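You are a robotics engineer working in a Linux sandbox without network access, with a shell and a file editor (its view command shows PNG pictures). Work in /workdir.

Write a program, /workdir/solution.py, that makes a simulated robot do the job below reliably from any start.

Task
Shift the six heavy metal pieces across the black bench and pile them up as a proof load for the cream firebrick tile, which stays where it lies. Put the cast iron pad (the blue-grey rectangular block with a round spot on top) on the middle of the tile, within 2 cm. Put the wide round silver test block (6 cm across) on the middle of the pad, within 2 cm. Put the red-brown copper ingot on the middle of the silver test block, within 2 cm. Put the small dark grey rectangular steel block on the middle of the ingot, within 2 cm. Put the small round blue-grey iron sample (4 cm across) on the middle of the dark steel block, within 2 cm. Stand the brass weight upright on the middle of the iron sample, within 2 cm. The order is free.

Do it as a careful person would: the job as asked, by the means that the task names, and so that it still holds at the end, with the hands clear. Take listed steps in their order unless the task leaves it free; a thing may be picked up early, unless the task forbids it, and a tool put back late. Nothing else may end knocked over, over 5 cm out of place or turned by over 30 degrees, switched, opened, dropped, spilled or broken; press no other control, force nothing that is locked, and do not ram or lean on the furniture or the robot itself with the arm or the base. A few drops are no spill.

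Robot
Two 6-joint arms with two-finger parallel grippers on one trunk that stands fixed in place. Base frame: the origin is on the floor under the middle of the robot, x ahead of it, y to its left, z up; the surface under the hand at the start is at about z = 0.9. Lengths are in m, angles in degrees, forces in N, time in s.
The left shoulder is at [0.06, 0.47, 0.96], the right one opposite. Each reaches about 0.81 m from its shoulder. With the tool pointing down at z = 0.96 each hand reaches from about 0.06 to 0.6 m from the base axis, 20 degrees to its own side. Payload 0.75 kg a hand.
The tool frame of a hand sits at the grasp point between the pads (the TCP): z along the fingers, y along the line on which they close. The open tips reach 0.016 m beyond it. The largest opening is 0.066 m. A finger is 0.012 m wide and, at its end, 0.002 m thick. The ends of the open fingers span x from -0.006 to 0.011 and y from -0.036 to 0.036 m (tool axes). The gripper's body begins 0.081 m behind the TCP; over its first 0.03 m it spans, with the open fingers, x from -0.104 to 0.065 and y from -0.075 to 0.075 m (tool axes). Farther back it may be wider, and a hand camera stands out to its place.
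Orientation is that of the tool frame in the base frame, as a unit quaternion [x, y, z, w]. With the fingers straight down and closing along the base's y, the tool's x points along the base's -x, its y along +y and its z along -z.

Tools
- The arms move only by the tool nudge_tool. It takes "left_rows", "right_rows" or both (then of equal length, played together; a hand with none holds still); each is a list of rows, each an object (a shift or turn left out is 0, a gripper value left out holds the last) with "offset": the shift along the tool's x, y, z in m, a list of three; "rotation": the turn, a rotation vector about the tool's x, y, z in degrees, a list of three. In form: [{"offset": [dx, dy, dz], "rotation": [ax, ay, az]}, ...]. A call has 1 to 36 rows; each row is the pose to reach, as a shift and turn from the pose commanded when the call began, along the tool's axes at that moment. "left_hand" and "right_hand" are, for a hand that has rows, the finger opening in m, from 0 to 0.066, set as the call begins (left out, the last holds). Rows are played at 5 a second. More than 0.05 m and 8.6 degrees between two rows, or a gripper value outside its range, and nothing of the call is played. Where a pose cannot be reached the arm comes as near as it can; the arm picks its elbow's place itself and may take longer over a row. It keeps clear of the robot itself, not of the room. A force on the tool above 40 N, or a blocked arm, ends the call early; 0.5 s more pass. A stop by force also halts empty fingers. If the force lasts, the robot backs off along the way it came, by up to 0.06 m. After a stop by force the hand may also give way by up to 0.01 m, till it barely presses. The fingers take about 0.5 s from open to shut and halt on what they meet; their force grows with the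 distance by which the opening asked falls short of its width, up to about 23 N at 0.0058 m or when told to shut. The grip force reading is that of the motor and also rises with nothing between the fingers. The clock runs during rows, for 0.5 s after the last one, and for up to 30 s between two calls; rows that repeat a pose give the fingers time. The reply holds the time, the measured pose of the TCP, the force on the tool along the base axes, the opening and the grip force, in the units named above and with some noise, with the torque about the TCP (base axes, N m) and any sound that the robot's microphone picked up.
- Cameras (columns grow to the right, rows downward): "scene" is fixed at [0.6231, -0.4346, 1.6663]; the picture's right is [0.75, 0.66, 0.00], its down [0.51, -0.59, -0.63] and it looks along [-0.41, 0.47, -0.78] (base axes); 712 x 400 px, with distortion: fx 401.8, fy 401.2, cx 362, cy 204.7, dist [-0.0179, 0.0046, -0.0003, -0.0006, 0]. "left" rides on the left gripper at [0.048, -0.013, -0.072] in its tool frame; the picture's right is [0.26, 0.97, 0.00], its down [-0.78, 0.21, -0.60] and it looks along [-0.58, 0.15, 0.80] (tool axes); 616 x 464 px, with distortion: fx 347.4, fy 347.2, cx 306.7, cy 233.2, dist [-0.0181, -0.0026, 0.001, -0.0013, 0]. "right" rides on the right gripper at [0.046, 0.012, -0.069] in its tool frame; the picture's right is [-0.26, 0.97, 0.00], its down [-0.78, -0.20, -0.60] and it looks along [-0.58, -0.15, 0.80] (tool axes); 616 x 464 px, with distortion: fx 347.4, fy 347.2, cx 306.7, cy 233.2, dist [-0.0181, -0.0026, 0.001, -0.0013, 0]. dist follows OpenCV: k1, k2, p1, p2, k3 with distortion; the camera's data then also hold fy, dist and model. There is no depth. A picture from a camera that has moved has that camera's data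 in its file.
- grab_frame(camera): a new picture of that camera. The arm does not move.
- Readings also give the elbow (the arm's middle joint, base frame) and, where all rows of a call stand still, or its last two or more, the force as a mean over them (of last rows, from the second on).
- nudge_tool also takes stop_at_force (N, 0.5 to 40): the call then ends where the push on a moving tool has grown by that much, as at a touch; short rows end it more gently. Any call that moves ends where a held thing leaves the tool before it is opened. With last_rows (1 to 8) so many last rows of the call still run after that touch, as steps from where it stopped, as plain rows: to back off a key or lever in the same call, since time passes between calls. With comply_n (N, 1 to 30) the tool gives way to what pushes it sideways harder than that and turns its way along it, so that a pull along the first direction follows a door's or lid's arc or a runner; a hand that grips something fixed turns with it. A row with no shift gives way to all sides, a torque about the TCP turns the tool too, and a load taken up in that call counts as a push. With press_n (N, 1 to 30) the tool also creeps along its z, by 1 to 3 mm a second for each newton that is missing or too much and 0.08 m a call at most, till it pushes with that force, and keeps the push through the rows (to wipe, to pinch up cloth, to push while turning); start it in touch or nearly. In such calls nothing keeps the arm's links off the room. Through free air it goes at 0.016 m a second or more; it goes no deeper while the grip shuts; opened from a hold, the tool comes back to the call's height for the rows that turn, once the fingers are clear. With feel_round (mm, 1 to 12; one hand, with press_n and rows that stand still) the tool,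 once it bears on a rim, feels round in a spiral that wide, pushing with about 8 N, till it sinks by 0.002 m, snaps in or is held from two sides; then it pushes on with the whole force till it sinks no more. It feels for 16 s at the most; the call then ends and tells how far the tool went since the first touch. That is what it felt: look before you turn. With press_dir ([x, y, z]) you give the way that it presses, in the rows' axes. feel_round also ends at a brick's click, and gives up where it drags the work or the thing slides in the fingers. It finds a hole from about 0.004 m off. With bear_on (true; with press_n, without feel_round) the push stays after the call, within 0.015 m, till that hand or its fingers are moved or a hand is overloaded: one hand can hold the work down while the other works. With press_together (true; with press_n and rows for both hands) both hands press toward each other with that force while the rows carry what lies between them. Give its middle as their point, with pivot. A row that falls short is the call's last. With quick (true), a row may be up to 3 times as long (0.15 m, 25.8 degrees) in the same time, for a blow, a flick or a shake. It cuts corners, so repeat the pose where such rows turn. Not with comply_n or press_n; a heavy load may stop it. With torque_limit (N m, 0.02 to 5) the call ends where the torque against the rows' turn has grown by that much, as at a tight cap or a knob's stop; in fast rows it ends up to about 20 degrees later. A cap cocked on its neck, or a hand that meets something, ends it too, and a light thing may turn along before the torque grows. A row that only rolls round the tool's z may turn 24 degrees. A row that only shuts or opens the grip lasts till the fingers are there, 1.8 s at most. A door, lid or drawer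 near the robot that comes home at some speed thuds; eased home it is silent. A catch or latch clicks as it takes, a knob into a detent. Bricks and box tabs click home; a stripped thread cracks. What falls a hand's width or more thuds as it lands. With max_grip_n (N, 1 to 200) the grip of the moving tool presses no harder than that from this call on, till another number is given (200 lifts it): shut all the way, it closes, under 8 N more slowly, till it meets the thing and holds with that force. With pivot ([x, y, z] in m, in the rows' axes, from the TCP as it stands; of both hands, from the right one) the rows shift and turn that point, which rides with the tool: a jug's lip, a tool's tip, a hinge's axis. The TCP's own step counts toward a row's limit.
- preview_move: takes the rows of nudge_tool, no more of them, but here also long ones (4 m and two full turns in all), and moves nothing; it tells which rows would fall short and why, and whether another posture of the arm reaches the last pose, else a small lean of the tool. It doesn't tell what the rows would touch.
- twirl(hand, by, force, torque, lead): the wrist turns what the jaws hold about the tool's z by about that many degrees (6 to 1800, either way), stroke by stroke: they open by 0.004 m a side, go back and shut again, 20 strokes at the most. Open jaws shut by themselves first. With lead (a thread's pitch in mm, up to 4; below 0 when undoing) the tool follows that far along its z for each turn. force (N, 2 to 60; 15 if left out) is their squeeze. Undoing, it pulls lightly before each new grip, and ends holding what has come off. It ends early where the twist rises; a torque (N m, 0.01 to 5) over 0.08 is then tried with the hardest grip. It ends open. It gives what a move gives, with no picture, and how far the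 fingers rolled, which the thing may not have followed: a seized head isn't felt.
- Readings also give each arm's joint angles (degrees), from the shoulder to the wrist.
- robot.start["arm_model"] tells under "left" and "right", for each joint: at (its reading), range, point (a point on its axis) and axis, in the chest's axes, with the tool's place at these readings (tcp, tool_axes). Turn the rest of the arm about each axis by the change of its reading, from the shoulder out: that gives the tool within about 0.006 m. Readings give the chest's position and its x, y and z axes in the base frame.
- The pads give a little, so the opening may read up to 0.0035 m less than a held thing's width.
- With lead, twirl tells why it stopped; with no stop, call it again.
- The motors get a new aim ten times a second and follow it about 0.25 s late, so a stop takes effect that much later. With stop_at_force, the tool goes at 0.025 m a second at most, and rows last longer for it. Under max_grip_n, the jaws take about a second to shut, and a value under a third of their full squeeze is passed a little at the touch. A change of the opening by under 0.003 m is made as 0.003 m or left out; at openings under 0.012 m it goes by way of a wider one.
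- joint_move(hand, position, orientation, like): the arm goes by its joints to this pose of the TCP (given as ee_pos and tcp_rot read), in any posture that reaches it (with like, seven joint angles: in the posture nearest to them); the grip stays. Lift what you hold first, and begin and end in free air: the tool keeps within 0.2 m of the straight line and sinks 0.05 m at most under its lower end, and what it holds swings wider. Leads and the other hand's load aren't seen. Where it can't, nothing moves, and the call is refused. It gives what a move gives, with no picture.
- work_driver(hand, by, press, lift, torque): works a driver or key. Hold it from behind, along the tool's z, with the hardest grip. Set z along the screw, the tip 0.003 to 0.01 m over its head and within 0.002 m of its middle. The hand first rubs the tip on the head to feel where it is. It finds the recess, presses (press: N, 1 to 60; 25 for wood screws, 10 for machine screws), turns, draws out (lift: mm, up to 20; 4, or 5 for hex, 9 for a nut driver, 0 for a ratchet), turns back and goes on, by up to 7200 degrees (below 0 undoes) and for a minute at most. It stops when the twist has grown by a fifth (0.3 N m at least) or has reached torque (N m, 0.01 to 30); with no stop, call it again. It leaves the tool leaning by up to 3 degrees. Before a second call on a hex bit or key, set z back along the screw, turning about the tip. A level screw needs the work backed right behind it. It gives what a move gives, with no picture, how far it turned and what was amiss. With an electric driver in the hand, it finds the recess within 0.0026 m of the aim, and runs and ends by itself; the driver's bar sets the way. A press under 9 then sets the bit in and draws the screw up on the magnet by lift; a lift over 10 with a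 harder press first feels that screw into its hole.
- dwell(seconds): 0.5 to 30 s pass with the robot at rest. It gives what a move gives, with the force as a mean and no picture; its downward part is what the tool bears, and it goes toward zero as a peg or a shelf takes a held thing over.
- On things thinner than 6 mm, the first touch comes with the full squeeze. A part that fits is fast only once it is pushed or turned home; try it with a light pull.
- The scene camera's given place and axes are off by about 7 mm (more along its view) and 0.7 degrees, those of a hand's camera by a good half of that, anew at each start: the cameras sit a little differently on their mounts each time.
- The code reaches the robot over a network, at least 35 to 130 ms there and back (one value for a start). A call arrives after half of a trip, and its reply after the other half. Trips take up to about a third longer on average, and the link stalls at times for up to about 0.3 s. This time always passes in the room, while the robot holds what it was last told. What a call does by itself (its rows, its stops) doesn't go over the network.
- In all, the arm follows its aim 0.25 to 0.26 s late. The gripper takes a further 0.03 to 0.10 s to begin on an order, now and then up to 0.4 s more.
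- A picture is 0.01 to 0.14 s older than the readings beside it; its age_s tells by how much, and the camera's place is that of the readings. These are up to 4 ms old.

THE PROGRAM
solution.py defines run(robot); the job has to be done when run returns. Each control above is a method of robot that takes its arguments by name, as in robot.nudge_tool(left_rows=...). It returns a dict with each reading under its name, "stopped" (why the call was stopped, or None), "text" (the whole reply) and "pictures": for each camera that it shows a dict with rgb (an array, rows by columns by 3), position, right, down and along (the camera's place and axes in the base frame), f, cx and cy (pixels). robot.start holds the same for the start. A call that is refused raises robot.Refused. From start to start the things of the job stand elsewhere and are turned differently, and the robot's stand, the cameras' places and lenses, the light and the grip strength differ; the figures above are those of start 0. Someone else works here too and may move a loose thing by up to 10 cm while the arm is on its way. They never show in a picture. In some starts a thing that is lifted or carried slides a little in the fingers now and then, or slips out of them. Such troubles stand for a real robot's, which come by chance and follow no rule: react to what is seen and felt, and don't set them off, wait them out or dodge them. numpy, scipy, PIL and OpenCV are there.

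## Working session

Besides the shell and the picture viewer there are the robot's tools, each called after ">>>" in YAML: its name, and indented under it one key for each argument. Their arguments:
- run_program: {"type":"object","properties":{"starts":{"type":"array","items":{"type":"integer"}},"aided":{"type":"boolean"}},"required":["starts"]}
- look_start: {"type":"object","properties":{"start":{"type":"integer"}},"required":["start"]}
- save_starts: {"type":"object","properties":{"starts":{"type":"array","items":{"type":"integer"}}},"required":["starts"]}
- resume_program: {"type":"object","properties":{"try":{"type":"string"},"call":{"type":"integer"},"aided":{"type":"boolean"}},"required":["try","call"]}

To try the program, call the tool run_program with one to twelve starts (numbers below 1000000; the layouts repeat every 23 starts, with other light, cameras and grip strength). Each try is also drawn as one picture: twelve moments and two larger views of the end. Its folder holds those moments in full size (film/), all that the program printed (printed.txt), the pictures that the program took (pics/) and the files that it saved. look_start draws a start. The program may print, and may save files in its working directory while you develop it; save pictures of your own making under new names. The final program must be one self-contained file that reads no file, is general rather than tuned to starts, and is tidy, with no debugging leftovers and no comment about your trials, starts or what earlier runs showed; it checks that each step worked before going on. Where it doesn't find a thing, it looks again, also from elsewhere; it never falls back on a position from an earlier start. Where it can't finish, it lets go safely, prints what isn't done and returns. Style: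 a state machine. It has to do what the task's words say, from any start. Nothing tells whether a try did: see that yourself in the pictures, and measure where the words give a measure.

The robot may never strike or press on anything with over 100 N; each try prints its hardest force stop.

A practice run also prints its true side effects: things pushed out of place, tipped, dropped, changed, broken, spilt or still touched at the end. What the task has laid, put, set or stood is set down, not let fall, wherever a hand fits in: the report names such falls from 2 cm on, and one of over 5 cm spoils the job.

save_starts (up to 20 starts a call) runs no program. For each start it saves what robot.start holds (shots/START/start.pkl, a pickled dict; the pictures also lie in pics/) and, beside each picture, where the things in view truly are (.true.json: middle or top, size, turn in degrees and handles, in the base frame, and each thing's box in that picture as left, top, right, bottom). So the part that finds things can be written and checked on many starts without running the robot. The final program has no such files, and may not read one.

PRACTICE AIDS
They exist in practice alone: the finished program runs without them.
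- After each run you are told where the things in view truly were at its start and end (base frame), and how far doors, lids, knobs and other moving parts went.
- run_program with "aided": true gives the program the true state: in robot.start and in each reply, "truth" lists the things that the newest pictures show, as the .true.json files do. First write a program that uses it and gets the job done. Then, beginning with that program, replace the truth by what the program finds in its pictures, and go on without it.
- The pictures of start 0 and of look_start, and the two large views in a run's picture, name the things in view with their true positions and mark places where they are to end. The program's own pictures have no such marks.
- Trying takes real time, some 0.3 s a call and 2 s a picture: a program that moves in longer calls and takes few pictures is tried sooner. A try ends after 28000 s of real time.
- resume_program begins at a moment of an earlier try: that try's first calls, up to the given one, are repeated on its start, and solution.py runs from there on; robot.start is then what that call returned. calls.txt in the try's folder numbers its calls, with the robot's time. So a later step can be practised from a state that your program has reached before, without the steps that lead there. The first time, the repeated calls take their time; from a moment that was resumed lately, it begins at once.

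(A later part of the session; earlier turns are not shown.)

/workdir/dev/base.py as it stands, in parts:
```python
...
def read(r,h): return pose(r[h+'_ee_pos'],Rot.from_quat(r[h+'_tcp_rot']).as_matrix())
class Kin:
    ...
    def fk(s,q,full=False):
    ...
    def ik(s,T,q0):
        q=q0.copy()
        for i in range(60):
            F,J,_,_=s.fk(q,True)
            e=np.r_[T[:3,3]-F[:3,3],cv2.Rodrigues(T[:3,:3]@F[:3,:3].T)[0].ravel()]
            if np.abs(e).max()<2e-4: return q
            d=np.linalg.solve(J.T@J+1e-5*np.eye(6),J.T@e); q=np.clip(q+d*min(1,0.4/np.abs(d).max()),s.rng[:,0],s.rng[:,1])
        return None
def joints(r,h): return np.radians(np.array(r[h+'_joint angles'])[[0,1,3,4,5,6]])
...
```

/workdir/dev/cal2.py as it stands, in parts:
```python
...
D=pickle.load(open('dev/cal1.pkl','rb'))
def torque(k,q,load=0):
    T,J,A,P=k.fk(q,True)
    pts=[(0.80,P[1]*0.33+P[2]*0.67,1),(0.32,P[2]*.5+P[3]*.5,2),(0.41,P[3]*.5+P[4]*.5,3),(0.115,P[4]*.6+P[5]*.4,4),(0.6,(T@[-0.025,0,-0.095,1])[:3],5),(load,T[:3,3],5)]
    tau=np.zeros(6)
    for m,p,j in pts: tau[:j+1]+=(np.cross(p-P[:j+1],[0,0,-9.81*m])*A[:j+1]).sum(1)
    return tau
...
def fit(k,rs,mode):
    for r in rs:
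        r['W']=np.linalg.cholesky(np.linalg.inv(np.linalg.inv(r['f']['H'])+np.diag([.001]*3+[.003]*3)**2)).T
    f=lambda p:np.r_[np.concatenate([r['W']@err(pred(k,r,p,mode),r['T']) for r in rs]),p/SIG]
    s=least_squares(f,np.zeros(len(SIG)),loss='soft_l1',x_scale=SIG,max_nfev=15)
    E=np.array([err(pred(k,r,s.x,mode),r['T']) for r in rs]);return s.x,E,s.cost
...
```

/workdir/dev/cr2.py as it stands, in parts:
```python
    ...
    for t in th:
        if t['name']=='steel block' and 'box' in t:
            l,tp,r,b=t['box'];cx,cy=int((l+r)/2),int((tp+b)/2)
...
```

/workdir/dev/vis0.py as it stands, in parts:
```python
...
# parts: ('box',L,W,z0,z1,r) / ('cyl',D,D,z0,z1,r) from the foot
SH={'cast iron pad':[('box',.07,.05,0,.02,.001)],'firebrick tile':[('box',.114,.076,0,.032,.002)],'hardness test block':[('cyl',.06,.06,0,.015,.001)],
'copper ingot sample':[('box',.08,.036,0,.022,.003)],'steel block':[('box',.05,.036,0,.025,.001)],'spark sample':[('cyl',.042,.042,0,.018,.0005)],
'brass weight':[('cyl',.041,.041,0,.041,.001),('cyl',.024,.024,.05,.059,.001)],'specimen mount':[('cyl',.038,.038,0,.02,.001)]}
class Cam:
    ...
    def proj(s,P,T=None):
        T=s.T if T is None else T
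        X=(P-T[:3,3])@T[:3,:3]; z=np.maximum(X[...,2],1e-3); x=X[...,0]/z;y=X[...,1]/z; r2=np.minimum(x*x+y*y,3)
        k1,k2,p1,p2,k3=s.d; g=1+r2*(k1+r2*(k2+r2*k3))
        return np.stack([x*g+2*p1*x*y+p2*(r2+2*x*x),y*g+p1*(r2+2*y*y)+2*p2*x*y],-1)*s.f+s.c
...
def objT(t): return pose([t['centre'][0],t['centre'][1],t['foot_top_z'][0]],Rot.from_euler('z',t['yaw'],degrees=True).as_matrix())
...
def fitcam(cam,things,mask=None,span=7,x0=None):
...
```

View /workdir/dev/m1.png

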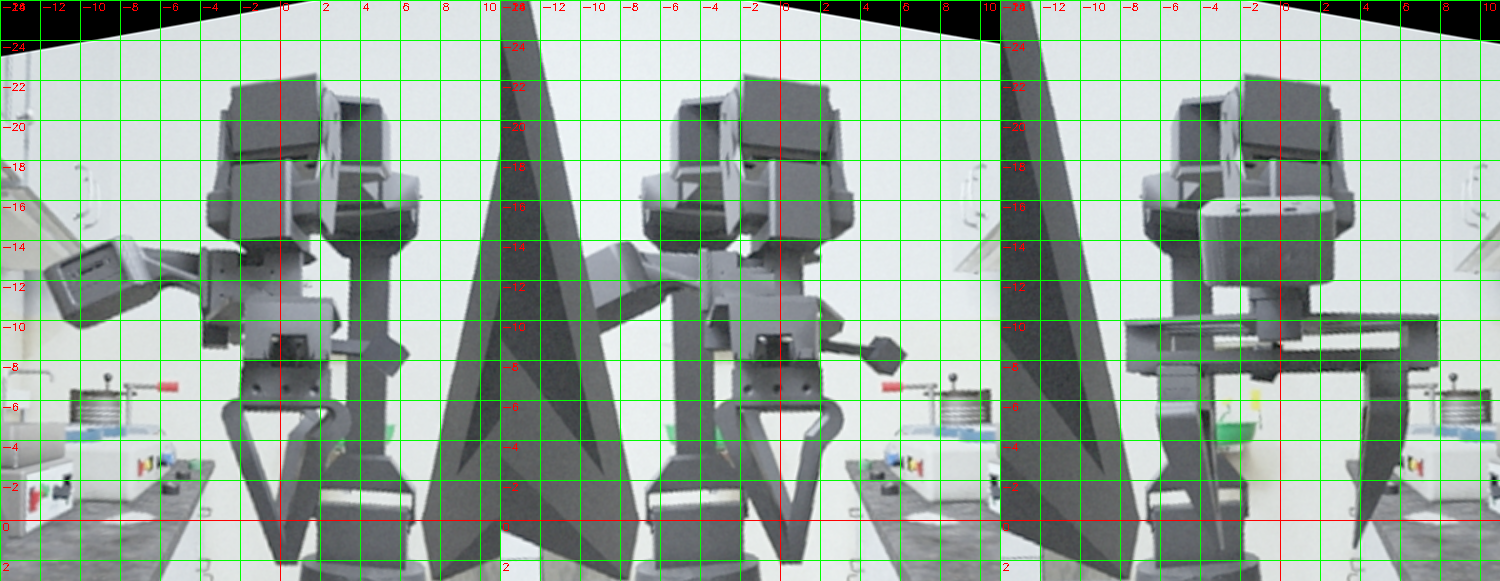

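```bash
cd /workdir; cat > dev/lag2.py <<'E'
import sys; sys.path.insert(0,'dev')
from cal2 import *
for run in('004_start0','004_start4','004_start6'):
  log=pickle.load(open(f'runs/{run}/log.pkl','rb'));st=log[0][1]
  for h in('right','left'):
    k=Kin(st,h);prev=k.ik(read(st,h),joints(st,h));pc=read(st,h);rows=[]
    for e in log:
        if e[0]=='move' and e[1]==h:
            r=e[3]
            if any('reach' in x for x in r) or r['stopped']: break
            q=k.ik(read(r,h),joints(r,h));qc=k.ik(e[2],q)
            mid=e[2].copy();mid[:3,3]=0.85*e[2][:3,3]+0.15*pc[:3,3];mid[:3,:3]=e[2][:3,:3]@Rot.from_rotvec(0.15*Rot.from_matrix(e[2][:3,:3].T@pc[:3,:3]).as_rotvec()).as_matrix()
            qm=k.ik(mid,q)
            rows.append((np.degrees(qc-q),np.degrees(q-prev),np.degrees(qc-qm),torque(k,q)));prev=q;pc=e[2]
    L,Dq,De,Tq=map(np.array,zip(*rows));print(run,h,len(L))
    for j in range(6):
        ok=(abs(Dq[:,j])>2)&(np.sign(Dq[:,j])==np.sign(De[:,j]));s=np.sign(Dq[ok,j]);t=Tq[ok,j]
        if ok.sum()<6: continue
        A=np.c_[s*0+1,s];x=np.linalg.lstsq(A,L[ok,j])[0];o='  j%d n%2d b %.2f f %.2f rms %.2f'%(j,ok.sum(),*x,(L[ok,j]-A@x).std())
        if j in(1,2,4):
            A=np.c_[t,s,s*abs(t)];x=np.linalg.lstsq(A,L[ok,j])[0];o+=' | tau %.2f..%.2f  b*t %.3f f %.2f f|t| %.3f rms %.2f'%(t.min(),t.max(),*x,(L[ok,j]-A@x).std())
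        print(o)
E
python dev/lag2.py
```

```text
004_start0 right 33
  j0 n29 b 0.05 f -0.04 rms 0.27
  j1 n27 b -0.05 f 0.86 rms 0.41 | tau 0.99..7.44  b*t -0.044 f 0.22 f|t| 0.137 rms 0.32
  j2 n30 b -0.22 f 0.36 rms 0.43 | tau 3.19..3.74  b*t -0.058 f 1.86 f|t| -0.432 rms 0.42
  j3 n27 b -0.05 f -0.08 rms 0.28
  j4 n26 b 0.08 f 0.25 rms 0.29 | tau -0.19..0.35  b*t 1.070 f 0.30 f|t| -0.151 rms 0.26
  j5 n33 b 0.02 f 0.02 rms 0.31
004_start0 left 33
  j0 n30 b -0.07 f 0.05 rms 0.29
  j1 n30 b -0.11 f 0.76 rms 0.29 | tau 0.73..7.59  b*t -0.051 f 0.20 f|t| 0.122 rms 0.23
  j2 n31 b -0.06 f 0.28 rms 0.31 | tau 3.09..3.72  b*t -0.026 f -1.10 f|t| 0.402 rms 0.31
  j3 n26 b 0.03 f 0.08 rms 0.25
  j4 n27 b -0.03 f 0.14 rms 0.26 | tau -0.11..0.37  b*t 1.474 f -0.02 f|t| 2.646 rms 0.24
  j5 n32 b -0.11 f 0.19 rms 0.31
004_start4 right 33
  j0 n30 b 0.07 f 0.01 rms 0.21
  j1 n27 b -0.27 f 0.75 rms 0.37 | tau 0.81..7.87  b*t -0.077 f 0.47 f|t| 0.071 rms 0.28
  j2 n33 b 0.02 f 0.29 rms 0.51 | tau 2.83..3.77  b*t -0.060 f -6.81 f|t| 2.051 rms 0.34
  j3 n27 b -0.13 f -0.06 rms 0.27
  j4 n25 b -0.04 f 0.19 rms 0.22 | tau -0.16..0.38  b*t 0.218 f 0.13 f|t| 0.432 rms 0.22
  j5 n33 b 0.06 f 0.15 rms 0.26
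004_start4 left 33
  j0 n29 b 0.03 f -0.07 rms 0.46
  j1 n31 b 0.01 f 0.72 rms 0.21 | tau 0.51..6.45  b*t -0.022 f 0.33 f|t| 0.098 rms 0.19
  j2 n31 b -0.19 f 0.31 rms 0.17 | tau 3.17..3.65  b*t -0.059 f -0.72 f|t| 0.302 rms 0.17
  j3 n27 b 0.03 f 0.01 rms 0.31
  j4 n28 b 0.06 f 0.23 rms 0.16 | tau -0.13..0.27  b*t 1.262 f 0.25 f|t| 0.743 rms 0.15
  j5 n31 b 0.05 f 0.06 rms 0.48
004_start6 right 33
  j0 n28 b -0.04 f 0.02 rms 0.17
  j1 n29 b -0.39 f 0.92 rms 0.45 | tau 0.54..7.79  b*t -0.104 f 0.31 f|t| 0.135 rms 0.28
  j2 n31 b 0.04 f 0.44 rms 0.44 | tau 3.03..3.78  b*t 0.006 f 0.15 f|t| 0.081 rms 0.44
  j3 n28 b 0.01 f -0.08 rms 0.21
  j4 n29 b -0.21 f 0.24 rms 0.29 | tau -0.16..0.39  b*t -0.086 f 0.09 f|t| 0.838 rms 0.30
  j5 n32 b -0.02 f 0.07 rms 0.16
004_start6 left 33
  j0 n26 b 0.08 f -0.00 rms 0.27
  j1 n32 b -0.05 f 0.82 rms 0.26 | tau 1.61..8.05  b*t -0.029 f 0.36 f|t| 0.090 rms 0.22
  j2 n31 b -0.14 f 0.28 rms 0.25 | tau 3.13..3.70  b*t -0.049 f -0.87 f|t| 0.332 rms 0.24
  j3 n26 b -0.06 f 0.01 rms 0.24
  j4 n29 b 0.04 f 0.15 rms 0.25 | tau -0.09..0.36  b*t 2.256 f 0.09 f|t| 2.477 rms 0.24
  j5 n33 b 0.08 f 0.17 rms 0.29
```

```bash
cd /workdir; cat > dev/lag3.py <<'E'
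import sys; sys.path.insert(0,'dev')
from cal2 import *
log=pickle.load(open(f'runs/006_start4/log.pkl','rb'));st=log[0][1];h='right'
k=Kin(st,h);prev=k.ik(read(st,h),joints(st,h))
for e in log:
    if e[0]=='move' and e[1]==h:
        r=e[3];q=k.ik(read(r,h),joints(r,h));qc=k.ik(e[2],q)
        f=lambda a:' '.join('%5.2f'%v for v in a)
        print('%.3f %.4f'%(e[2][2,3],r[h+'_ee_pos'][2]),'lag',f(np.degrees(qc-q)),'| d',f(np.clip(np.degrees(q-prev),-9,9)),'| t %.1f %.1f'%tuple(torque(k,q)[1:3]),r[h+'_grip_width']);prev=q
print(np.degrees(q),k.fk(q)[:3,3]-k.fk(joints(r,h))[:3,3])
E
python dev/lag3.py | awk 'NR<8 || NR>15'
```

```text
1.000 1.0018 lag -0.10  0.54 -0.52 -0.00 -0.02 -0.13 | d -7.78  9.00 -2.18 -0.15 -9.00 -9.00 | t 7.0 3.5 0.0661
0.965 0.9720 lag -0.07  0.31  0.83  0.05 -0.56 -0.10 | d -0.03  0.77  4.47 -0.05 -5.82 -0.02 | t 7.1 3.5 0.0661
0.961 0.9681 lag -0.10  0.46  0.61  0.05 -0.49 -0.13 | d  0.03 -0.04  0.81 -0.00 -0.77  0.04 | t 7.1 3.5 0.0661
0.957 0.9645 lag -0.06  0.56  0.53  0.02 -0.28 -0.09 | d -0.04  0.03  0.65  0.03 -0.91 -0.05 | t 7.1 3.5 0.0661
0.953 0.9600 lag -0.08  0.31  0.85  0.04 -0.46 -0.11 | d  0.02  0.39  0.24 -0.01 -0.51  0.02 | t 7.1 3.5 0.0661
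0.949 0.9555 lag -0.06  0.38  0.63  0.05 -0.43 -0.16 | d -0.02  0.07  0.75 -0.01 -0.71  0.05 | t 7.1 3.4 0.0661
0.945 0.9522 lag -0.05  0.55  0.48  0.02 -0.23 -0.14 | d -0.01 -0.02  0.68  0.03 -0.88 -0.02 | t 7.1 3.4 0.0661
1.000 0.9927 lag -0.07 -1.27  0.28 -0.27 -0.11  0.14 | d -9.00 -9.00  9.00  0.26 -9.00  9.00 | t 5.4 3.4 0.0661
0.950 0.9554 lag -0.01  0.75  0.05 -0.29  0.08  0.24 | d -0.06  0.29  6.96  0.01 -9.00 -0.10 | t 5.4 3.4 0.0661
0.925 0.9306 lag  0.03  0.67  0.20 -0.28 -0.11  0.30 | d -0.04  1.75  2.61 -0.01 -4.25 -0.05 | t 5.5 3.3 0.0661
0.913 0.9194 lag  0.05  0.80  0.19 -0.30 -0.11  0.18 | d -0.03  0.79  1.21  0.03 -2.11  0.12 | t 5.5 3.2 0.0661
0.913 0.9188 lag  0.01  0.67  0.25 -0.53 -0.19  0.23 | d  0.04  0.13 -0.06  0.23  0.08 -0.05 | t 5.5 3.2 0.05
0.918 0.9188 lag  0.00  0.27 -0.22 -0.42  0.12  0.33 | d  0.01  0.01 -0.02 -0.11  0.57 -0.10 | t 5.5 3.2 0.05
0.923 0.9191 lag -0.03 -0.13 -0.65 -0.36  0.01  0.28 | d  0.03  0.01 -0.08 -0.06  0.99  0.06 | t 5.5 3.2 0.05
0.928 0.9212 lag -0.01 -0.49 -0.73 -0.41  0.11  0.32 | d -0.03 -0.01 -0.43  0.05  0.79 -0.04 | t 5.5 3.2 0.05
0.933 0.9238 lag  0.06 -0.89 -0.67 -0.46  0.08  0.41 | d -0.07  0.03 -0.58  0.05  0.91 -0.08 | t 5.5 3.2 0.05
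0.938 0.9267 lag  0.01 -1.20 -0.66 -0.40  0.05  0.33 | d  0.05 -0.03 -0.55 -0.07  0.92  0.08 | t 5.5 3.2 0.05
0.943 0.9296 lag  0.07 -1.55 -0.60 -0.47  0.10  0.41 | d -0.06  0.01 -0.61  0.07  0.84 -0.08 | t 5.5 3.2 0.05
0.993 0.9755 lag  0.05 -2.32 -0.33 -0.44 -0.11  0.47 | d  0.02 -1.69 -6.83 -0.03  9.00 -0.07 | t 5.5 3.4 0.05
1.023 1.0209 lag  0.33  0.11 -0.56 -0.39 -0.17  0.52 | d  4.24  1.45 -9.00 -0.04  7.25  4.46 | t 5.8 3.5 0.05
0.993 0.9794 lag  0.03 -2.38  0.55 -0.41 -0.45  0.12 | d -4.22 -1.42  9.00  0.01 -6.93 -4.11 | t 5.5 3.4 0.05
0.948 0.9489 lag  0.06 -0.21  0.47 -0.34 -0.43  0.16 | d -0.02  0.06  5.95 -0.08 -8.11 -0.04 | t 5.5 3.3 0.05
0.944 0.9463 lag  0.07 -0.05  0.53 -0.36 -0.55  0.18 | d -0.01  0.09  0.40  0.02 -0.60 -0.02 | t 5.5 3.3 0.05
0.940 0.9434 lag  0.09  0.02  0.66 -0.36 -0.74  0.20 | d -0.02  0.19  0.33  0.00 -0.51 -0.02 | t 5.5 3.3 0.05
0.936 0.9389 lag  0.09  0.02  0.57 -0.38 -0.53  0.06 | d -0.00  0.27  0.54  0.02 -0.92  0.15 | t 5.5 3.3 0.05
0.932 0.9350 lag  0.13  0.02  0.58 -0.38 -0.55  0.10 | d -0.04  0.27  0.42  0.00 -0.69 -0.04 | t 5.5 3.3 0.05
0.928 0.9308 lag  0.14  0.06  0.48 -0.39 -0.50  0.12 | d -0.01  0.24  0.52  0.00 -0.76 -0.01 | t 5.5 3.3 0.05
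0.924 0.9268 lag  0.14  0.12  0.41 -0.39 -0.48  0.13 | d -0.01  0.24  0.49  0.00 -0.73 -0.01 | t 5.5 3.2 0.05
0.920 0.9228 lag  0.11  0.03  0.53 -0.39 -0.52  0.10 | d  0.03  0.39  0.28  0.00 -0.67  0.03 | t 5.5 3.2 0.05
0.916 0.9187 lag  0.13  0.09  0.43 -0.39 -0.47  0.12 | d -0.02  0.25  0.49  0.00 -0.75 -0.02 | t 5.5 3.2 0.05
0.912 0.9184 lag  0.08  0.41  0.74 -0.31 -0.86  0.05 | d  0.04 -0.01  0.08 -0.08 -0.32  0.07 | t 5.5 3.2 0.05
0.908 0.9181 lag  0.11  0.88  0.85 -0.38 -1.09  0.10 | d -0.03 -0.15  0.29  0.07 -0.47 -0.06 | t 5.5 3.2 0.05
0.908 0.9160 lag  0.10  0.85  0.45 -0.32 -0.30 -0.09 | d  0.01  0.04  0.38 -0.06 -0.79  0.19 | t 5.5 3.2 0.0651
0.988 0.9759 lag -0.01 -1.01 -1.03 -0.35  0.70  0.16 | d  0.11 -3.05 -7.89  0.03  9.00 -0.24 | t 5.4 3.4 0.0658
[ 34.9543447    8.65820402  95.24485364   0.30539205  77.4708523  -55.25181993] [ 0.00006802 -0.0003099   0.00005834]
```

```bash
cd /workdir; cat > dev/cal3.py <<'E'
import sys; sys.path.insert(0,'dev')
from cal2 import *
for run,(st,res) in D.items():
    for h in('right','left'):
        k=Kin(st,h);g=[r for r in res if r['h']==h and r['f']['frac']>0.7 and r['f']['n']>150 and len(r['f']['objs'])>=3]
        o=''
        for mode in['','c','g','cg','cgd']:
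            p,E,c=fit(k,g,mode);o+=' %s %.0f'%(mode,c)
            if mode=='cg': pp=p
            if mode=='cgd': pd=p
        print(run[4:],h,len(g),o,'\n  off',np.degrees(pp[:6]).round(1),'c',np.degrees(pp[13:18]).round(2),'g',pp[24:30].round(3),'d',np.degrees(pd[30:36]).round(2))
E
python dev/cal3.py
```

```text
start0 right 32   60 c 45 g 34 cg 34 cgd 33 
  off [-0.7 -1.3  1.   3.4 -1.4  3.9] c [ 0.05 -0.06  0.47  0.06  0.02] g [ 0.016  0.002 -0.005  0.002 -0.009  0.002] d [ 0.02  0.01  0.01  0.01 -0.02 -0.04]
start0 left 30   49 c 39 g 39 cg 38 cgd 38 
  off [ 0.1 -1.4  2.2  2.3 -2.4 -3.5] c [ 0.09 -0.36  0.01  0.07  0.01] g [ 0.003  0.003  0.003 -0.008 -0.     0.   ] d [-0.01  0.03  0.01  0.   -0.   -0.02]
start4 right 32   61 c 59 g 54 cg 53 cgd 50 
  off [-1.1  1.3 -1.2  0.7  1.6  2.1] c [-0.18  0.25 -0.47 -0.42  0.02] g [-0.01   0.018  0.005 -0.002  0.009 -0.001] d [ 0.03 -0.04 -0.05  0.01 -0.07  0.07]
start4 left 31   24 c 22 g 21 cg 21 cgd 20 
  off [-0.2  0.2  0.3  1.1 -1.  -0.5] c [-0.07  0.06  0.05 -0.37 -0.  ] g [0.002 0.012 0.002 0.    0.003 0.001] d [ 0.01  0.02  0.    0.04 -0.   -0.02]
start6 right 31   39 c 34 g 27 cg 26 cgd 25 
  off [ 0.4  1.   0.9 -2.   0.8 -0.3] c [-0.06 -0.36 -0.34 -0.51  0.02] g [-0.008  0.006  0.011  0.003  0.011 -0.001] d [-0.   -0.02  0.02  0.01  0.02  0.01]
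start6 left 30   47 c 37 g 34 cg 33 cgd 32 
  off [ 0.2  2.1 -1.6 -2.4  1.1  0.7] c [-0.23  0.34 -0.09 -0.51  0.01] g [-0.007  0.01   0.001  0.007  0.006 -0.   ] d [ 0.02 -0.01  0.03 -0.01  0.    0.04]
```

```bash
mkdir -p /workdir/src; cd /workdir; cat > src/1_geometry.py <<'E'
"""Pile six metal pieces on the firebrick tile with a two-armed robot.

The hand cameras measure the things by fitting their known outlines to the
edges in each picture. One Kalman filter turns these fits into the places of
the things and into the errors of the joint readings. A planner picks the arm,
the grip and a free path, and a state machine (class Job) does one piece after
the other, checking every step with the cameras and the readings.

Lengths are in metres and angles in radians. Poses are 4 x 4 matrices.
"""
import heapq
from dataclasses import dataclass, field
from enum import Enum, auto

import cv2
import numpy as np
from scipy.spatial.transform import Rotation

BENCH = 0.9
FULL_OPENING = 0.066
DEG = np.pi / 180
X, Y, Z = np.eye(3)


# ------------------------------------------------------------------ poses

def unit(vectors):
    length = np.linalg.norm(vectors, axis=-1, keepdims=True)
    return vectors / np.maximum(length, 1e-12)


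def pose(position=(0, 0, 0), rotation=None):
    position = np.asarray(position, float)
    result = np.tile(np.eye(4), position.shape[:-1] + (1, 1))
    result[..., :3, 3] = position
    if rotation is not None:
        result[..., :3, :3] = rotation
    return result


def turn(axis, angle):
    """The pose, or poses, turned about a unit axis by the angle or angles."""
    cross = np.zeros((4, 4))
    cross[:3, :3] = np.cross(np.eye(3), axis)
    angle = np.asarray(angle, float)[..., None, None]
    return np.eye(4) + np.sin(angle) * cross + (1 - np.cos(angle)) * (cross @ cross)


def carried(frame, points):
    """Points of a frame, or of each of several frames, in its parent frame."""
    return points @ np.swapaxes(frame[..., :3, :3], -1, -2) + frame[..., None, :3, 3]


def shifted(frame, shift):
    return pose(shift) @ frame


def twisted(frame, twist):
    """The frame shifted by twist[:3] and turned in its place by twist[3:]."""
    rotation = Rotation.from_rotvec(twist[3:]).as_matrix()
    return pose(frame[:3, 3] + twist[:3], rotation @ frame[:3, :3])


def twist_between(first, second):
    rotation = Rotation.from_matrix(second[:3, :3] @ first[:3, :3].T)
    return np.r_[second[:3, 3] - first[:3, 3], rotation.as_rotvec()]


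def gap_between(first, second):
    """The distance and the angle between two poses."""
    return np.linalg.norm(twist_between(first, second).reshape(2, 3), axis=1)


def line(first, second, step, step_angle):
    """Evenly spaced poses after the first, up to and with the second."""
    twist = twist_between(first, second)
    distance, angle = np.linalg.norm(twist.reshape(2, 3), axis=1)
    count = int(np.ceil(max(distance / step, angle / step_angle, 1)))
    twists = np.outer(np.arange(1, count + 1) / count, twist)
    rotations = Rotation.from_rotvec(twists[:, 3:]).as_matrix() @ first[:3, :3]
    return pose(first[:3, 3] + twists[:, :3], rotations)


def pointing_down(yaw, tilt):
    """A tool that points down, leant about the line on which it closes."""
    return turn(Z, yaw) @ np.diag([-1.0, 1.0, -1.0, 1.0]) @ turn(Y, tilt)


def lever(offset):
    """The matrix that refers a twist to a point which lies offset further."""
    result = np.eye(6)
    result[:3, 3:] = np.cross(offset, np.eye(3))
    return result


# ------------------------------------------------------------------ solids
# A convex solid is an array of planes (outward normal, offset), so that the
# largest of their values at a point tells how far outside the point lies.

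def box(low, high):
    return np.r_[np.c_[np.eye(3), -np.array(high)], np.c_[-np.eye(3), low]]


def prism(radius, bottom, top, sides=20):
    angles = np.arange(sides) * 2 * np.pi / sides
    walls = np.c_[np.cos(angles), np.sin(angles), 0 * angles, 0 * angles - radius]
    return np.r_[walls, [[0, 0, 1, -top], [0, 0, -1, bottom]]]


def placed(solid, frame):
    return solid @ np.linalg.inv(frame)


def hidden(eye, points, solids):
    """Which of the points lie behind or in one of the solids, from the eye."""
    result = np.zeros(len(points), bool)
    for solid in solids:
        at_eye = solid[:, :3] @ eye + solid[:, 3]
        slope = (points - eye) @ solid[:, :3].T
        crossing = -at_eye / np.where(np.abs(slope) < 1e-9, 1e-9, slope)
        enters = np.where(slope <= -1e-9, crossing, 0).max(axis=1)
        leaves = np.where(slope > -1e-9, crossing, 1).min(axis=1)
        result |= np.maximum(enters, 0) < np.minimum(leaves, 1)
    return result


@dataclass(frozen=True)
class Part:
    """A block or an upright cylinder with bevelled edges, centred on z."""
    length: float
    width: float
    bottom: float
    top: float
    bevel: float = 0.001
    round: bool = False

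    def solid(self, shrink=0.0):
        length, width = self.length / 2 - shrink, self.width / 2 - shrink
        if self.round:
            return prism(length, self.bottom + shrink, self.top - shrink)
        return box((-length, -width, self.bottom + shrink), (length, width, self.top - shrink))

    def rim(self, step):
        """Points round the part's plan, and the outward normals there."""
        if self.round:
            count = max(12, int(np.pi * self.length / step))
            angles = np.arange(count) * 2 * np.pi / count
            normals = np.c_[np.cos(angles), np.sin(angles), 0 * angles]
            return normals * self.length / 2, normals
        points, normals = [], []
        for normal in (X, Y, -X, -Y):
            depth, span = (self.length, self.width) if normal[0] else (self.width, self.length)
            count = max(2, int(span / step))
            along = ((np.arange(count) + 1) / (count + 1) - 0.5) * (span - 2 * self.bevel)
            points.append(normal * depth / 2 + np.outer(along, np.cross(Z, normal)))
            normals.append(np.tile(normal, (count, 1)))
        return np.vstack(points), np.vstack(normals)

    def uprights(self, eye):
        """The upright edges: a point of each, and the normals beside it."""
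        if not self.round:
            return [((a * self.length / 2, b * self.width / 2, 0), a * X, b * Y)
                    for a in (-1, 1) for b in (-1, 1)]
        distance = np.hypot(*eye[:2])
        if distance < 0.65 * self.length:
            return []
        spread = np.arccos(self.length / 2 / distance)
        result = []
        for angle in np.arctan2(eye[1], eye[0]) + np.array([-spread, spread]):
            out = turn(Z, angle)[:3, 0]
            side = np.cross(Z, out)
            corner = out * (self.length / 2 + 0.414 * self.bevel)
            result.append((corner, unit(out + side), unit(out - side)))
        return result

    def edges(self, eye, step):
        """Points on the edges that the eye sees, and the edges' directions."""
        rim, normals = self.rim(step)
        up = np.tile(Z, (len(rim), 1))
        groups = [(rim + self.top * Z, normals, up), (rim + self.bottom * Z, normals, -up)]
        count = max(2, int((self.top - self.bottom) / step))
        heights = np.linspace(self.bottom, self.top, count + 2)[1:-1]
        for corner, one, other in self.uprights(eye):
            groups.append((corner + np.outer(heights, Z),
                           np.tile(one, (count, 1)), np.tile(other, (count, 1))))
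        sharp, one, other = (np.vstack(column) for column in zip(*groups))
        tangents = np.cross(one, other)
        core = sharp - self.bevel * (one + other)
        sight = eye - core
        one_seen, other_seen = (one * sight).sum(1) > 0, (other * sight).sum(1) > 0
        outward = unit(np.cross(tangents, sight))
        outward *= np.sign((outward * (one + other)).sum(1))[:, None]
        contour = one_seen != other_seen
        points = core + self.bevel * np.where(contour[:, None], outward, unit(one + other))
        seen = one_seen | other_seen
        return points[seen], tangents[seen]


def cylinder(diameter, bottom, top):
    return Part(diameter, diameter, bottom, top, round=True)


@dataclass(frozen=True)
class Kind:
    """What a loose thing looks like. Its frame is in the middle of its foot."""
    name: str
    parts: tuple
    colour: str
    mass: float = 0.0
    grip_height: float = 0.012

    @property
    def body(self):
        return self.parts[0]

    @property
    def height(self):
        return self.parts[-1].top

    def hull(self):
        """Points all round the thing, for checking what it would touch."""
        points = [[[0, 0, 0], [0, 0, self.height]]]
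        for part in self.parts:
            rim = part.rim(0.012)[0]
            if not part.round:
                rim = np.r_[rim, [corner for corner, _, _ in part.uprights(None)]]
            points += [rim + part.bottom * Z, rim + part.top * Z]
        return np.vstack(points)


TILE = Kind("firebrick tile", (Part(0.114, 0.076, 0, 0.032, 0.002),), "cream")
PAD = Kind("cast iron pad", (Part(0.070, 0.050, 0, 0.020),), "blue-grey", 0.50)
TEST_BLOCK = Kind("silver test block", (cylinder(0.060, 0, 0.015),), "silver", 0.33)
INGOT = Kind("copper ingot", (Part(0.080, 0.036, 0, 0.022, 0.003),), "red-brown", 0.55)
STEEL = Kind("steel block", (Part(0.050, 0.036, 0, 0.025),), "dark grey", 0.35)
SAMPLE = Kind("iron sample", (cylinder(0.042, 0, 0.018),), "blue-grey", 0.18)
WEIGHT = Kind("brass weight", (cylinder(0.041, 0, 0.041), cylinder(0.024, 0.050, 0.059)),
              "brass", 0.50, 0.028)
MOUNT = Kind("specimen mount", (cylinder(0.038, 0, 0.020),), "red")
PILE = (TILE, PAD, TEST_BLOCK, INGOT, STEEL, SAMPLE, WEIGHT)

# The fixed things are given from the middle of the microscope's front foot line.
BLUE_BUTTON = np.array([-0.007, -0.012, 0.046])
RED_SWITCH = np.array([-0.007, -0.060, 0.041])
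BENCH_FRONT, BENCH_RIGHT = -0.118, -0.400


def fixtures():
    """The microscope with its controls, the dryer and the monitor."""
    head = np.r_[box((0, -0.09, 0), (0.132, 0.09, 0.182)),
                 [[-0.924, 0, 0.382, -0.0363], [0.952, 0, 0.306, -0.1547]]]
    eyepieces = [placed(prism(0.017, 0, 0.108, 8), pose((0.058, y, 0.175)) @ turn(Y, -38 * DEG))
                 for y in (-0.0325, 0.0325)]
    lamp_knob = placed(prism(0.0145, 0, 0.025, 8), pose((0, 0.05, 0.04)) @ turn(Y, -90 * DEG))
    return [head, *eyepieces, lamp_knob,
            box((0.13, -0.09, 0), (0.42, 0.09, 0.09)),
            box((0.30, -0.09, 0.09), (0.42, 0.09, 0.19)),
            box((0.13, -0.115, 0.185), (0.36, 0.115, 0.205)),
            box((0.03, 0.09, 0.085), (0.10, 0.165, 0.16)),
            box((-0.012, -0.022, 0.036), (0, -0.002, 0.056)),
            box((-0.013, -0.07, 0.026), (0, -0.05, 0.056)),
            box((0.05, -0.118, 0.028), (0.09, -0.09, 0.068)),
            box((0.05, 0.235, 0), (0.30, 0.70, 0.12)),
            box((0.36, -0.28, 0), (0.48, -0.04, 0.22))]


# ------------------------------------------------------------------ the robot

# Sections through a finger, in the tool frame: z, least and most x, and how
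# far its inner and outer faces lie outside the opening.
FINGER = np.array([[0.0148, -0.002, 0.011, 0.000, 0.0024], [0.008, -0.004, 0.012, 0.000, 0.005],
                   [0.000, -0.007, 0.013, 0.001, 0.008], [-0.010, -0.011, 0.016, 0.002, 0.013],
                   [-0.022, -0.016, 0.020, 0.003, 0.019], [-0.036, -0.022, 0.026, 0.005, 0.025],
                   [-0.050, -0.026, 0.030, 0.006, 0.029], [-0.066, -0.020, 0.020, 0.006, 0.029]])
# Spheres (x, y, z, radius) round the rail, both cameras and the wrist.
HAND_BODY = np.array(
    [[x, y, -0.092, 0.018] for x in (-0.007, 0.007) for y in (-0.06, -0.03, 0, 0.03, 0.06)]
    + [sphere for y in (-0.011, 0.011) for sphere in (
        [-0.100, y, -0.113, 0.020], [-0.080, y, -0.123, 0.021], [0.051, y, -0.082, 0.016])]
    + [[-0.032, 0, -0.105, 0.022], [-0.050, 0, -0.125, 0.018], [0, 0, -0.12, 0.028],
       [0, 0, -0.15, 0.037], [0, 0, -0.175, 0.037], [0, 0, -0.2, 0.037]])
GRIP_POINT = np.array([0.003, 0, 0.008])


def finger_gap(opening):
    """The true gap between the fingertips at a reading of the opening."""
    return max(0.0, 1.058 * (opening - 0.003))


def hand_spheres(opening):
    spheres = []
    for z, least, most, inner, outer in FINGER:
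        radius = (outer - inner) / 2
        y = finger_gap(opening) / 2 + inner + radius
        for x in np.linspace(least + radius, most - radius, 3):
            spheres += [[x, y, z, radius], [x, -y, z, radius]]
    return np.r_[spheres, HAND_BODY]


class Arm:
    """An arm's kinematics. Its joints are counted as swing, shoulder pitch,
    elbow bend, forearm roll, wrist pitch and tool roll; all are zero with the
    arm stretched out along x."""
    AXES = (Z, -Y, Y, X, Y, X)
    LOWEST = np.array([-170, 13, 21, -110, 12, -168]) * DEG
    HIGHEST = np.array([170, 150, 150, 110, 120, 168]) * DEG
    FLANGE = turn(Y, 90 * DEG)

    def __init__(self, model, chest):
        points = np.array(model["point"]) + chest
        self.shoulder = points[1]
        corners = [points[1], points[3], points[5], np.array(model["tcp"]) + chest]
        self.upper, self.fore, self.hand = np.linalg.norm(np.diff(corners, axis=0), axis=1)

    def frames(self, joints):
        """The frames of the six joints, and last that of the tool."""
        frame, result = pose(self.shoulder), []
        for index, reach in enumerate((0, 0, self.upper, 0, self.fore, 0)):
            frame = frame @ pose(reach * X) @ turn(self.AXES[index], joints[..., index])
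            result.append(frame)
        return result + [frame @ pose(self.hand * X) @ self.FLANGE]

    def tool(self, joints):
        return self.frames(joints)[-1]

    def solve(self, tool):
        """The joints for one or many tool poses, with the elbow up."""
        wrist = tool[..., :3, 3] - self.hand * tool[..., :3, 2] - self.shoulder
        swing = np.arctan2(wrist[..., 1], wrist[..., 0])
        cosine = ((wrist ** 2).sum(-1) - self.upper ** 2 - self.fore ** 2) / (2 * self.upper * self.fore)
        bend = np.arccos(np.clip(cosine, -1, 1))
        pitch = (np.arctan2(wrist[..., 2], np.hypot(wrist[..., 0], wrist[..., 1]))
                 + np.arctan2(self.fore * np.sin(bend), self.upper + self.fore * np.cos(bend)))
        rest = turn(Y, pitch - bend) @ turn(Z, -swing) @ tool @ self.FLANGE.T
        return np.stack([swing, pitch, bend,
                         np.arctan2(rest[..., 1, 0], -rest[..., 2, 0]),
                         np.arccos(np.clip(rest[..., 0, 0], -1, 1)),
                         np.arctan2(rest[..., 0, 1], rest[..., 0, 2])], axis=-1)

    def room(self, joints):
        """How far the joints are from the nearest limit; below zero beyond it."""
        return np.minimum(joints - self.LOWEST, self.HIGHEST - joints).min(axis=-1)

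    def jacobian(self, joints, point):
        """The twist at a point that rides on the tool, for each joint's turn."""
        frames = np.array(self.frames(joints)[:6])
        axes = np.einsum("jab,jb->ja", frames[:, :3, :3], self.AXES)
        return np.c_[np.cross(axes, point - frames[:, :3, 3]), axes].T

    def torques(self, joints, load):
        """The weight's torque on each joint: that of the arm, that of the load."""
        frames = np.array(self.frames(joints))
        axes = np.einsum("jab,jb->ja", frames[:6, :3, :3], self.AXES)
        pivots, tool = frames[:6, :3, 3], frames[6]
        centres = np.array([0.33 * pivots[1] + 0.67 * pivots[2], 0.35 * pivots[2] + 0.65 * pivots[4],
                            (tool @ [-0.02, 0, -0.105, 1])[:3], tool[:3, 3]])
        weights = -9.81 * np.array([0.8, 0.73, 0.7, load])
        borne = np.arange(6) <= np.array([1, 2, 5, 5])[:, None]
        moments = np.cross(centres[:, None] - pivots, Z) * weights[:, None, None]
        each = (moments * axes).sum(-1) * borne
        return each[:3].sum(0), each[3]

    def link_spheres(self, joints):
        """Centres of spheres along the upper arm and the forearm."""
        frames = self.frames(joints)
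        return np.concatenate([carried(frames[1], np.outer([0.5, 0.75, 1], self.upper * X)),
                               carried(frames[2], np.outer([0.2, 0.4, 0.55, 0.7, 0.85], self.fore * X))],
                              axis=-2)
E
cat > dev/t1.py <<'E'
import pickle,time
exec(open('src/1_geometry.py').read())
np.set_printoptions(suppress=True,precision=4,linewidth=200)
for s in(0,1,3,8):
    d=pickle.load(open(f'shots/{s}/start.pkl','rb'))
    for h in('left','right'):
        a=Arm(d['arm_model'][h],np.array(d['chest position']));T=pose(d[h+'_ee_pos'],Rotation.from_quat(d[h+'_tcp_rot']).as_matrix())
        q=a.solve(T);print(h,(q/DEG).round(1),d[h+'_joint angles'],abs(a.tool(q)-T).max().round(9),round(a.upper,4),round(a.fore,4),round(a.hand,4))
print(a.torques(q,0.5))
J=a.jacobian(q,T[:3,3]);print(abs(J-np.array([twist_between(T,a.tool(q+1e-6*e))/1e-6 for e in np.eye(6)]).T).max())
tw=np.array([1,2,3,4,5,6])*1e-6;o=np.array([.1,.2,.3]);B=twisted(np.eye(4),tw)@pose(o);print(twist_between(pose(o),B)*1e6,lever(o)@tw*1e6)
t=time.time();Q=a.solve(np.tile(T,(1000,1,1)));a.link_spheres(Q);print(time.time()-t)
t=time.time();[a.torques(q,0) for i in range(100)];print(time.time()-t)
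E
python dev/t1.py
```

```text
left [-59.8  67.3  54.3   0.  103.6 -59.6] [59.8, 11.5, 0.0, 65.3, 0.0, 103.7, 59.6] 0.0 0.3059 0.3 0.1997
right [ 60.3  60.3  44.    0.1 106.9  60.4] [60.4, 18.5, 0.0, 55.2, 0.0, 106.9, 60.3] 0.0 0.3058 0.3 0.1997
left [ 0.1 82.1 73.4  0.  99.3  0.1] [-0.1, -3.3, 0.0, 84.7, 0.0, 99.3, -0.2] 0.0 0.3058 0.3 0.1998
right [ 49.2  79.   69.3  -0.  100.3  49. ] [49.2, -0.2, 0.0, 80.6, -0.1, 100.3, 49.1] 0.0 0.3058 0.3 0.1998
left [-60.2  62.3  47.1  -0.1 105.8 -60.1] [60.1, 16.6, 0.0, 58.1, 0.2, 106.0, 60.0] 0.0 0.3058 0.3001 0.1998
right [-48.4  75.7  68.    0.   99.7 -48.4] [-48.4, 3.1, 0.0, 79.1, 0.0, 99.8, -48.4] 0.0 0.3058 0.3 0.1997
left [  0.1  98.2  79.7   0.1 108.8  -0.2] [-0.1, -19.3, 0.0, 90.9, -0.2, 108.9, 0.1] 0.0 0.3058 0.3 0.1997
right [ 48.9  80.5  64.   -0.  107.1  48.9] [48.9, -1.7, 0.0, 75.2, 0.0, 107.1, 48.9] 0.0 0.3058 0.3 0.1997
(array([ 0.    , -4.3733,  3.3979,  0.0997,  0.0838, -0.0011]), array([ 0.    , -1.6492,  1.4011,  0.0007, -0.0098, -0.    ]))
1.2667659454734803e-07
[1.3 1.4 3.3 4.  5.  6. ] [1.3 1.4 3.3 4.  5.  6. ]
0.001634359359741211
0.02225327491760254
```

```bash
cd /workdir; cat > dev/col.py <<'E'
import sys; sys.path.insert(0,'dev')
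from vis0 import *
import json,os
np.set_printoptions(suppress=True,linewidth=200,precision=2)
if not os.path.exists('dev/st.pkl'):
    S=[]
    for s in range(40):
        d=pickle.load(open(f'shots/{s}/start.pkl','rb'));th={}
        for c in('scene','left','right'):
            for t in json.load(open(f'shots/{s}/pics/000_{c}.true.json'))['things']: th[t['name']]=t
        for h in('left','right'):
            c=Cam(d['pictures'][h]);f=fitcam(c,list(th.values()),span=8)
            S.append(dict(s=s,h=h,pic=d['pictures'][h],T=c.T,f={k:f[k] for k in('frac','n','objs')},truth=list(th.values())))
    pickle.dump(S,open('dev/st.pkl','wb'))
S=pickle.load(open('dev/st.pkl','rb'))
D=pickle.load(open('dev/cal1.pkl','rb'))
R=[r for r in S]+[r for v in D.values() for r in v[1][::2]]
out={}
for r in R:
    if r['f']['frac']<0.7 or r['f']['n']<150: continue
    c=Cam(r['pic']);c.T=r['T']
    def col(P):
        uv=c.proj(P).astype(int);ok=(uv[:,0]>0)&(uv[:,0]<615)&(uv[:,1]>0)&(uv[:,1]<463)
        return c.img[uv[ok,1],uv[ok,0]]
    for t in r['truth']:
        if t['name'] in r['f']['objs']:
            k,L,W,z0,z1,_=SH[t['name']][0];T=objT(t);a=np.arange(24)*np.pi/12
            P=np.c_[np.cos(a)*L*.42,np.sin(a)*W*.42,0*a+z1]@T[:3,:3].T+T[:3,3]
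            uv=c.proj(P)
            if not ((uv[:,1]<170)|((uv[:,0]>230)&(uv[:,0]<400))).all(): continue
            i=col(P);o=col(np.c_[np.cos(a)*(L*.6+.025),np.sin(a)*(W*.6+.025),0*a]@T[:3,:3].T+T[:3,3])
            if len(i)<12 or len(o)<8: continue
            i=np.median(i,0);o=o[np.argsort(o.sum(1))[:len(o)*2//3]].mean(0)
            out.setdefault(t['name'],[]).append([np.log(i[0]/i[1]),np.log(i[2]/i[1]),np.log(i[0]/i[2]),i.mean(),i.mean()/o.mean(),np.log(i[0]/i[2])-np.log(o[0]/o[2]),o.mean()])
for k,v in out.items():
    v=np.array(v);print(k,len(v))
    for n,col in zip(['R/G','B/G','R/B','lum','ratio','dR/B','bench'],v.T): print('    ',n,np.percentile(col,[0,3,50,97,100]))
E
time python dev/col.py
```

```text
firebrick tile 53
     R/G [-0.08 -0.05 -0.01  0.02  0.03]
     B/G [-0.08 -0.05 -0.02  0.04  0.07]
     R/B [-0.1  -0.08  0.01  0.06  0.08]
     lum [ 79.62 139.62 200.16 235.93 239.88]
     ratio [1.51 1.98 3.67 4.49 4.56]
     dR/B [-0.05 -0.03  0.03  0.11  0.12]
     bench [ 40.64  42.02  53.87  98.66 103.94]
hardness test block 65
     R/G [-0.08 -0.06 -0.01  0.04  0.04]
     B/G [-0.05 -0.05  0.02  0.07  0.09]
     R/B [-0.18 -0.1  -0.02  0.06  0.06]
     lum [113.84 125.2  168.92 209.56 211.05]
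     ratio [1.96 2.04 2.57 3.38 3.45]
     dR/B [-0.22 -0.08 -0.01  0.03  0.06]
     bench [36.97 43.92 63.9  88.88 90.33]
steel block 60
     R/G [-0.06 -0.02  0.04  0.07  0.07]
     B/G [-0.12 -0.12 -0.04 -0.01  0.  ]
     R/B [-0.06 -0.01  0.09  0.17  0.19]
     lum [ 78.15  80.51 111.63 143.64 148.03]
     ratio [1.4  1.45 1.85 2.46 2.84]
     dR/B [0.03 0.05 0.07 0.11 0.13]
     bench [46.48 47.83 58.26 82.89 89.81]
spark sample 53
     R/G [-0.08 -0.08 -0.03  0.    0.01]
     B/G [-0.02 -0.02  0.05  0.07  0.08]
     R/B [-0.17 -0.15 -0.08 -0.   -0.  ]
     lum [142.23 147.86 166.12 187.05 189.3 ]
     ratio [2.08 2.11 2.35 3.28 3.31]
     dR/B [-0.18 -0.17 -0.1  -0.05 -0.05]
     bench [44.86 47.61 69.76 81.39 89.86]
cast iron pad 48
     R/G [-0.11 -0.1  -0.06 -0.01 -0.01]
     B/G [0.02 0.03 0.06 0.12 0.12]
     R/B [-0.23 -0.22 -0.12 -0.05 -0.05]
     lum [126.63 137.16 159.33 189.75 190.87]
     ratio [1.32 2.18 2.59 2.99 3.07]
     dR/B [-0.26 -0.22 -0.13 -0.08 -0.05]
     bench [ 44.59  47.83  62.07  84.35 127.05]
copper ingot sample 48
     R/G [0.52 0.59 0.7  0.75 0.77]
     B/G [-0.63 -0.61 -0.56 -0.46 -0.3 ]
     R/B [0.81 1.07 1.25 1.34 1.36]
     lum [62.46 68.7  79.6  95.57 98.15]
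     ratio [0.93 1.01 1.21 1.46 1.64]
     dR/B [0.57 0.79 1.24 1.3  1.34]
     bench [46.06 49.57 65.78 87.7  93.29]
brass weight 25
     R/G [0.16 0.16 0.23 0.26 0.27]
     B/G [-0.99 -0.96 -0.83 -0.6  -0.55]
     R/B [0.72 0.76 1.06 1.19 1.2 ]
     lum [ 81.76  83.18 100.59 118.01 119.4 ]
     ratio [1.34 1.34 1.7  1.97 2.  ]
     dR/B [0.6  0.68 1.01 1.16 1.2 ]
     bench [48.53 50.64 58.46 69.99 74.88]
specimen mount 24
     R/G [1.04 1.06 1.22 1.39 1.4 ]
     B/G [-0.14 -0.14 -0.04  0.    0.  ]
     R/B [1.04 1.1  1.27 1.44 1.45]
     lum [ 69.2   75.01  86.71  99.68 102.24]
     ratio [1.15 1.16 1.35 1.74 1.98]
     dR/B [0.97 1.05 1.25 1.41 1.43]
     bench [42.28 45.8  65.38 85.09 89.07]
real	0m36.473s
user	0m35.333s
sys	0m1.159s
```

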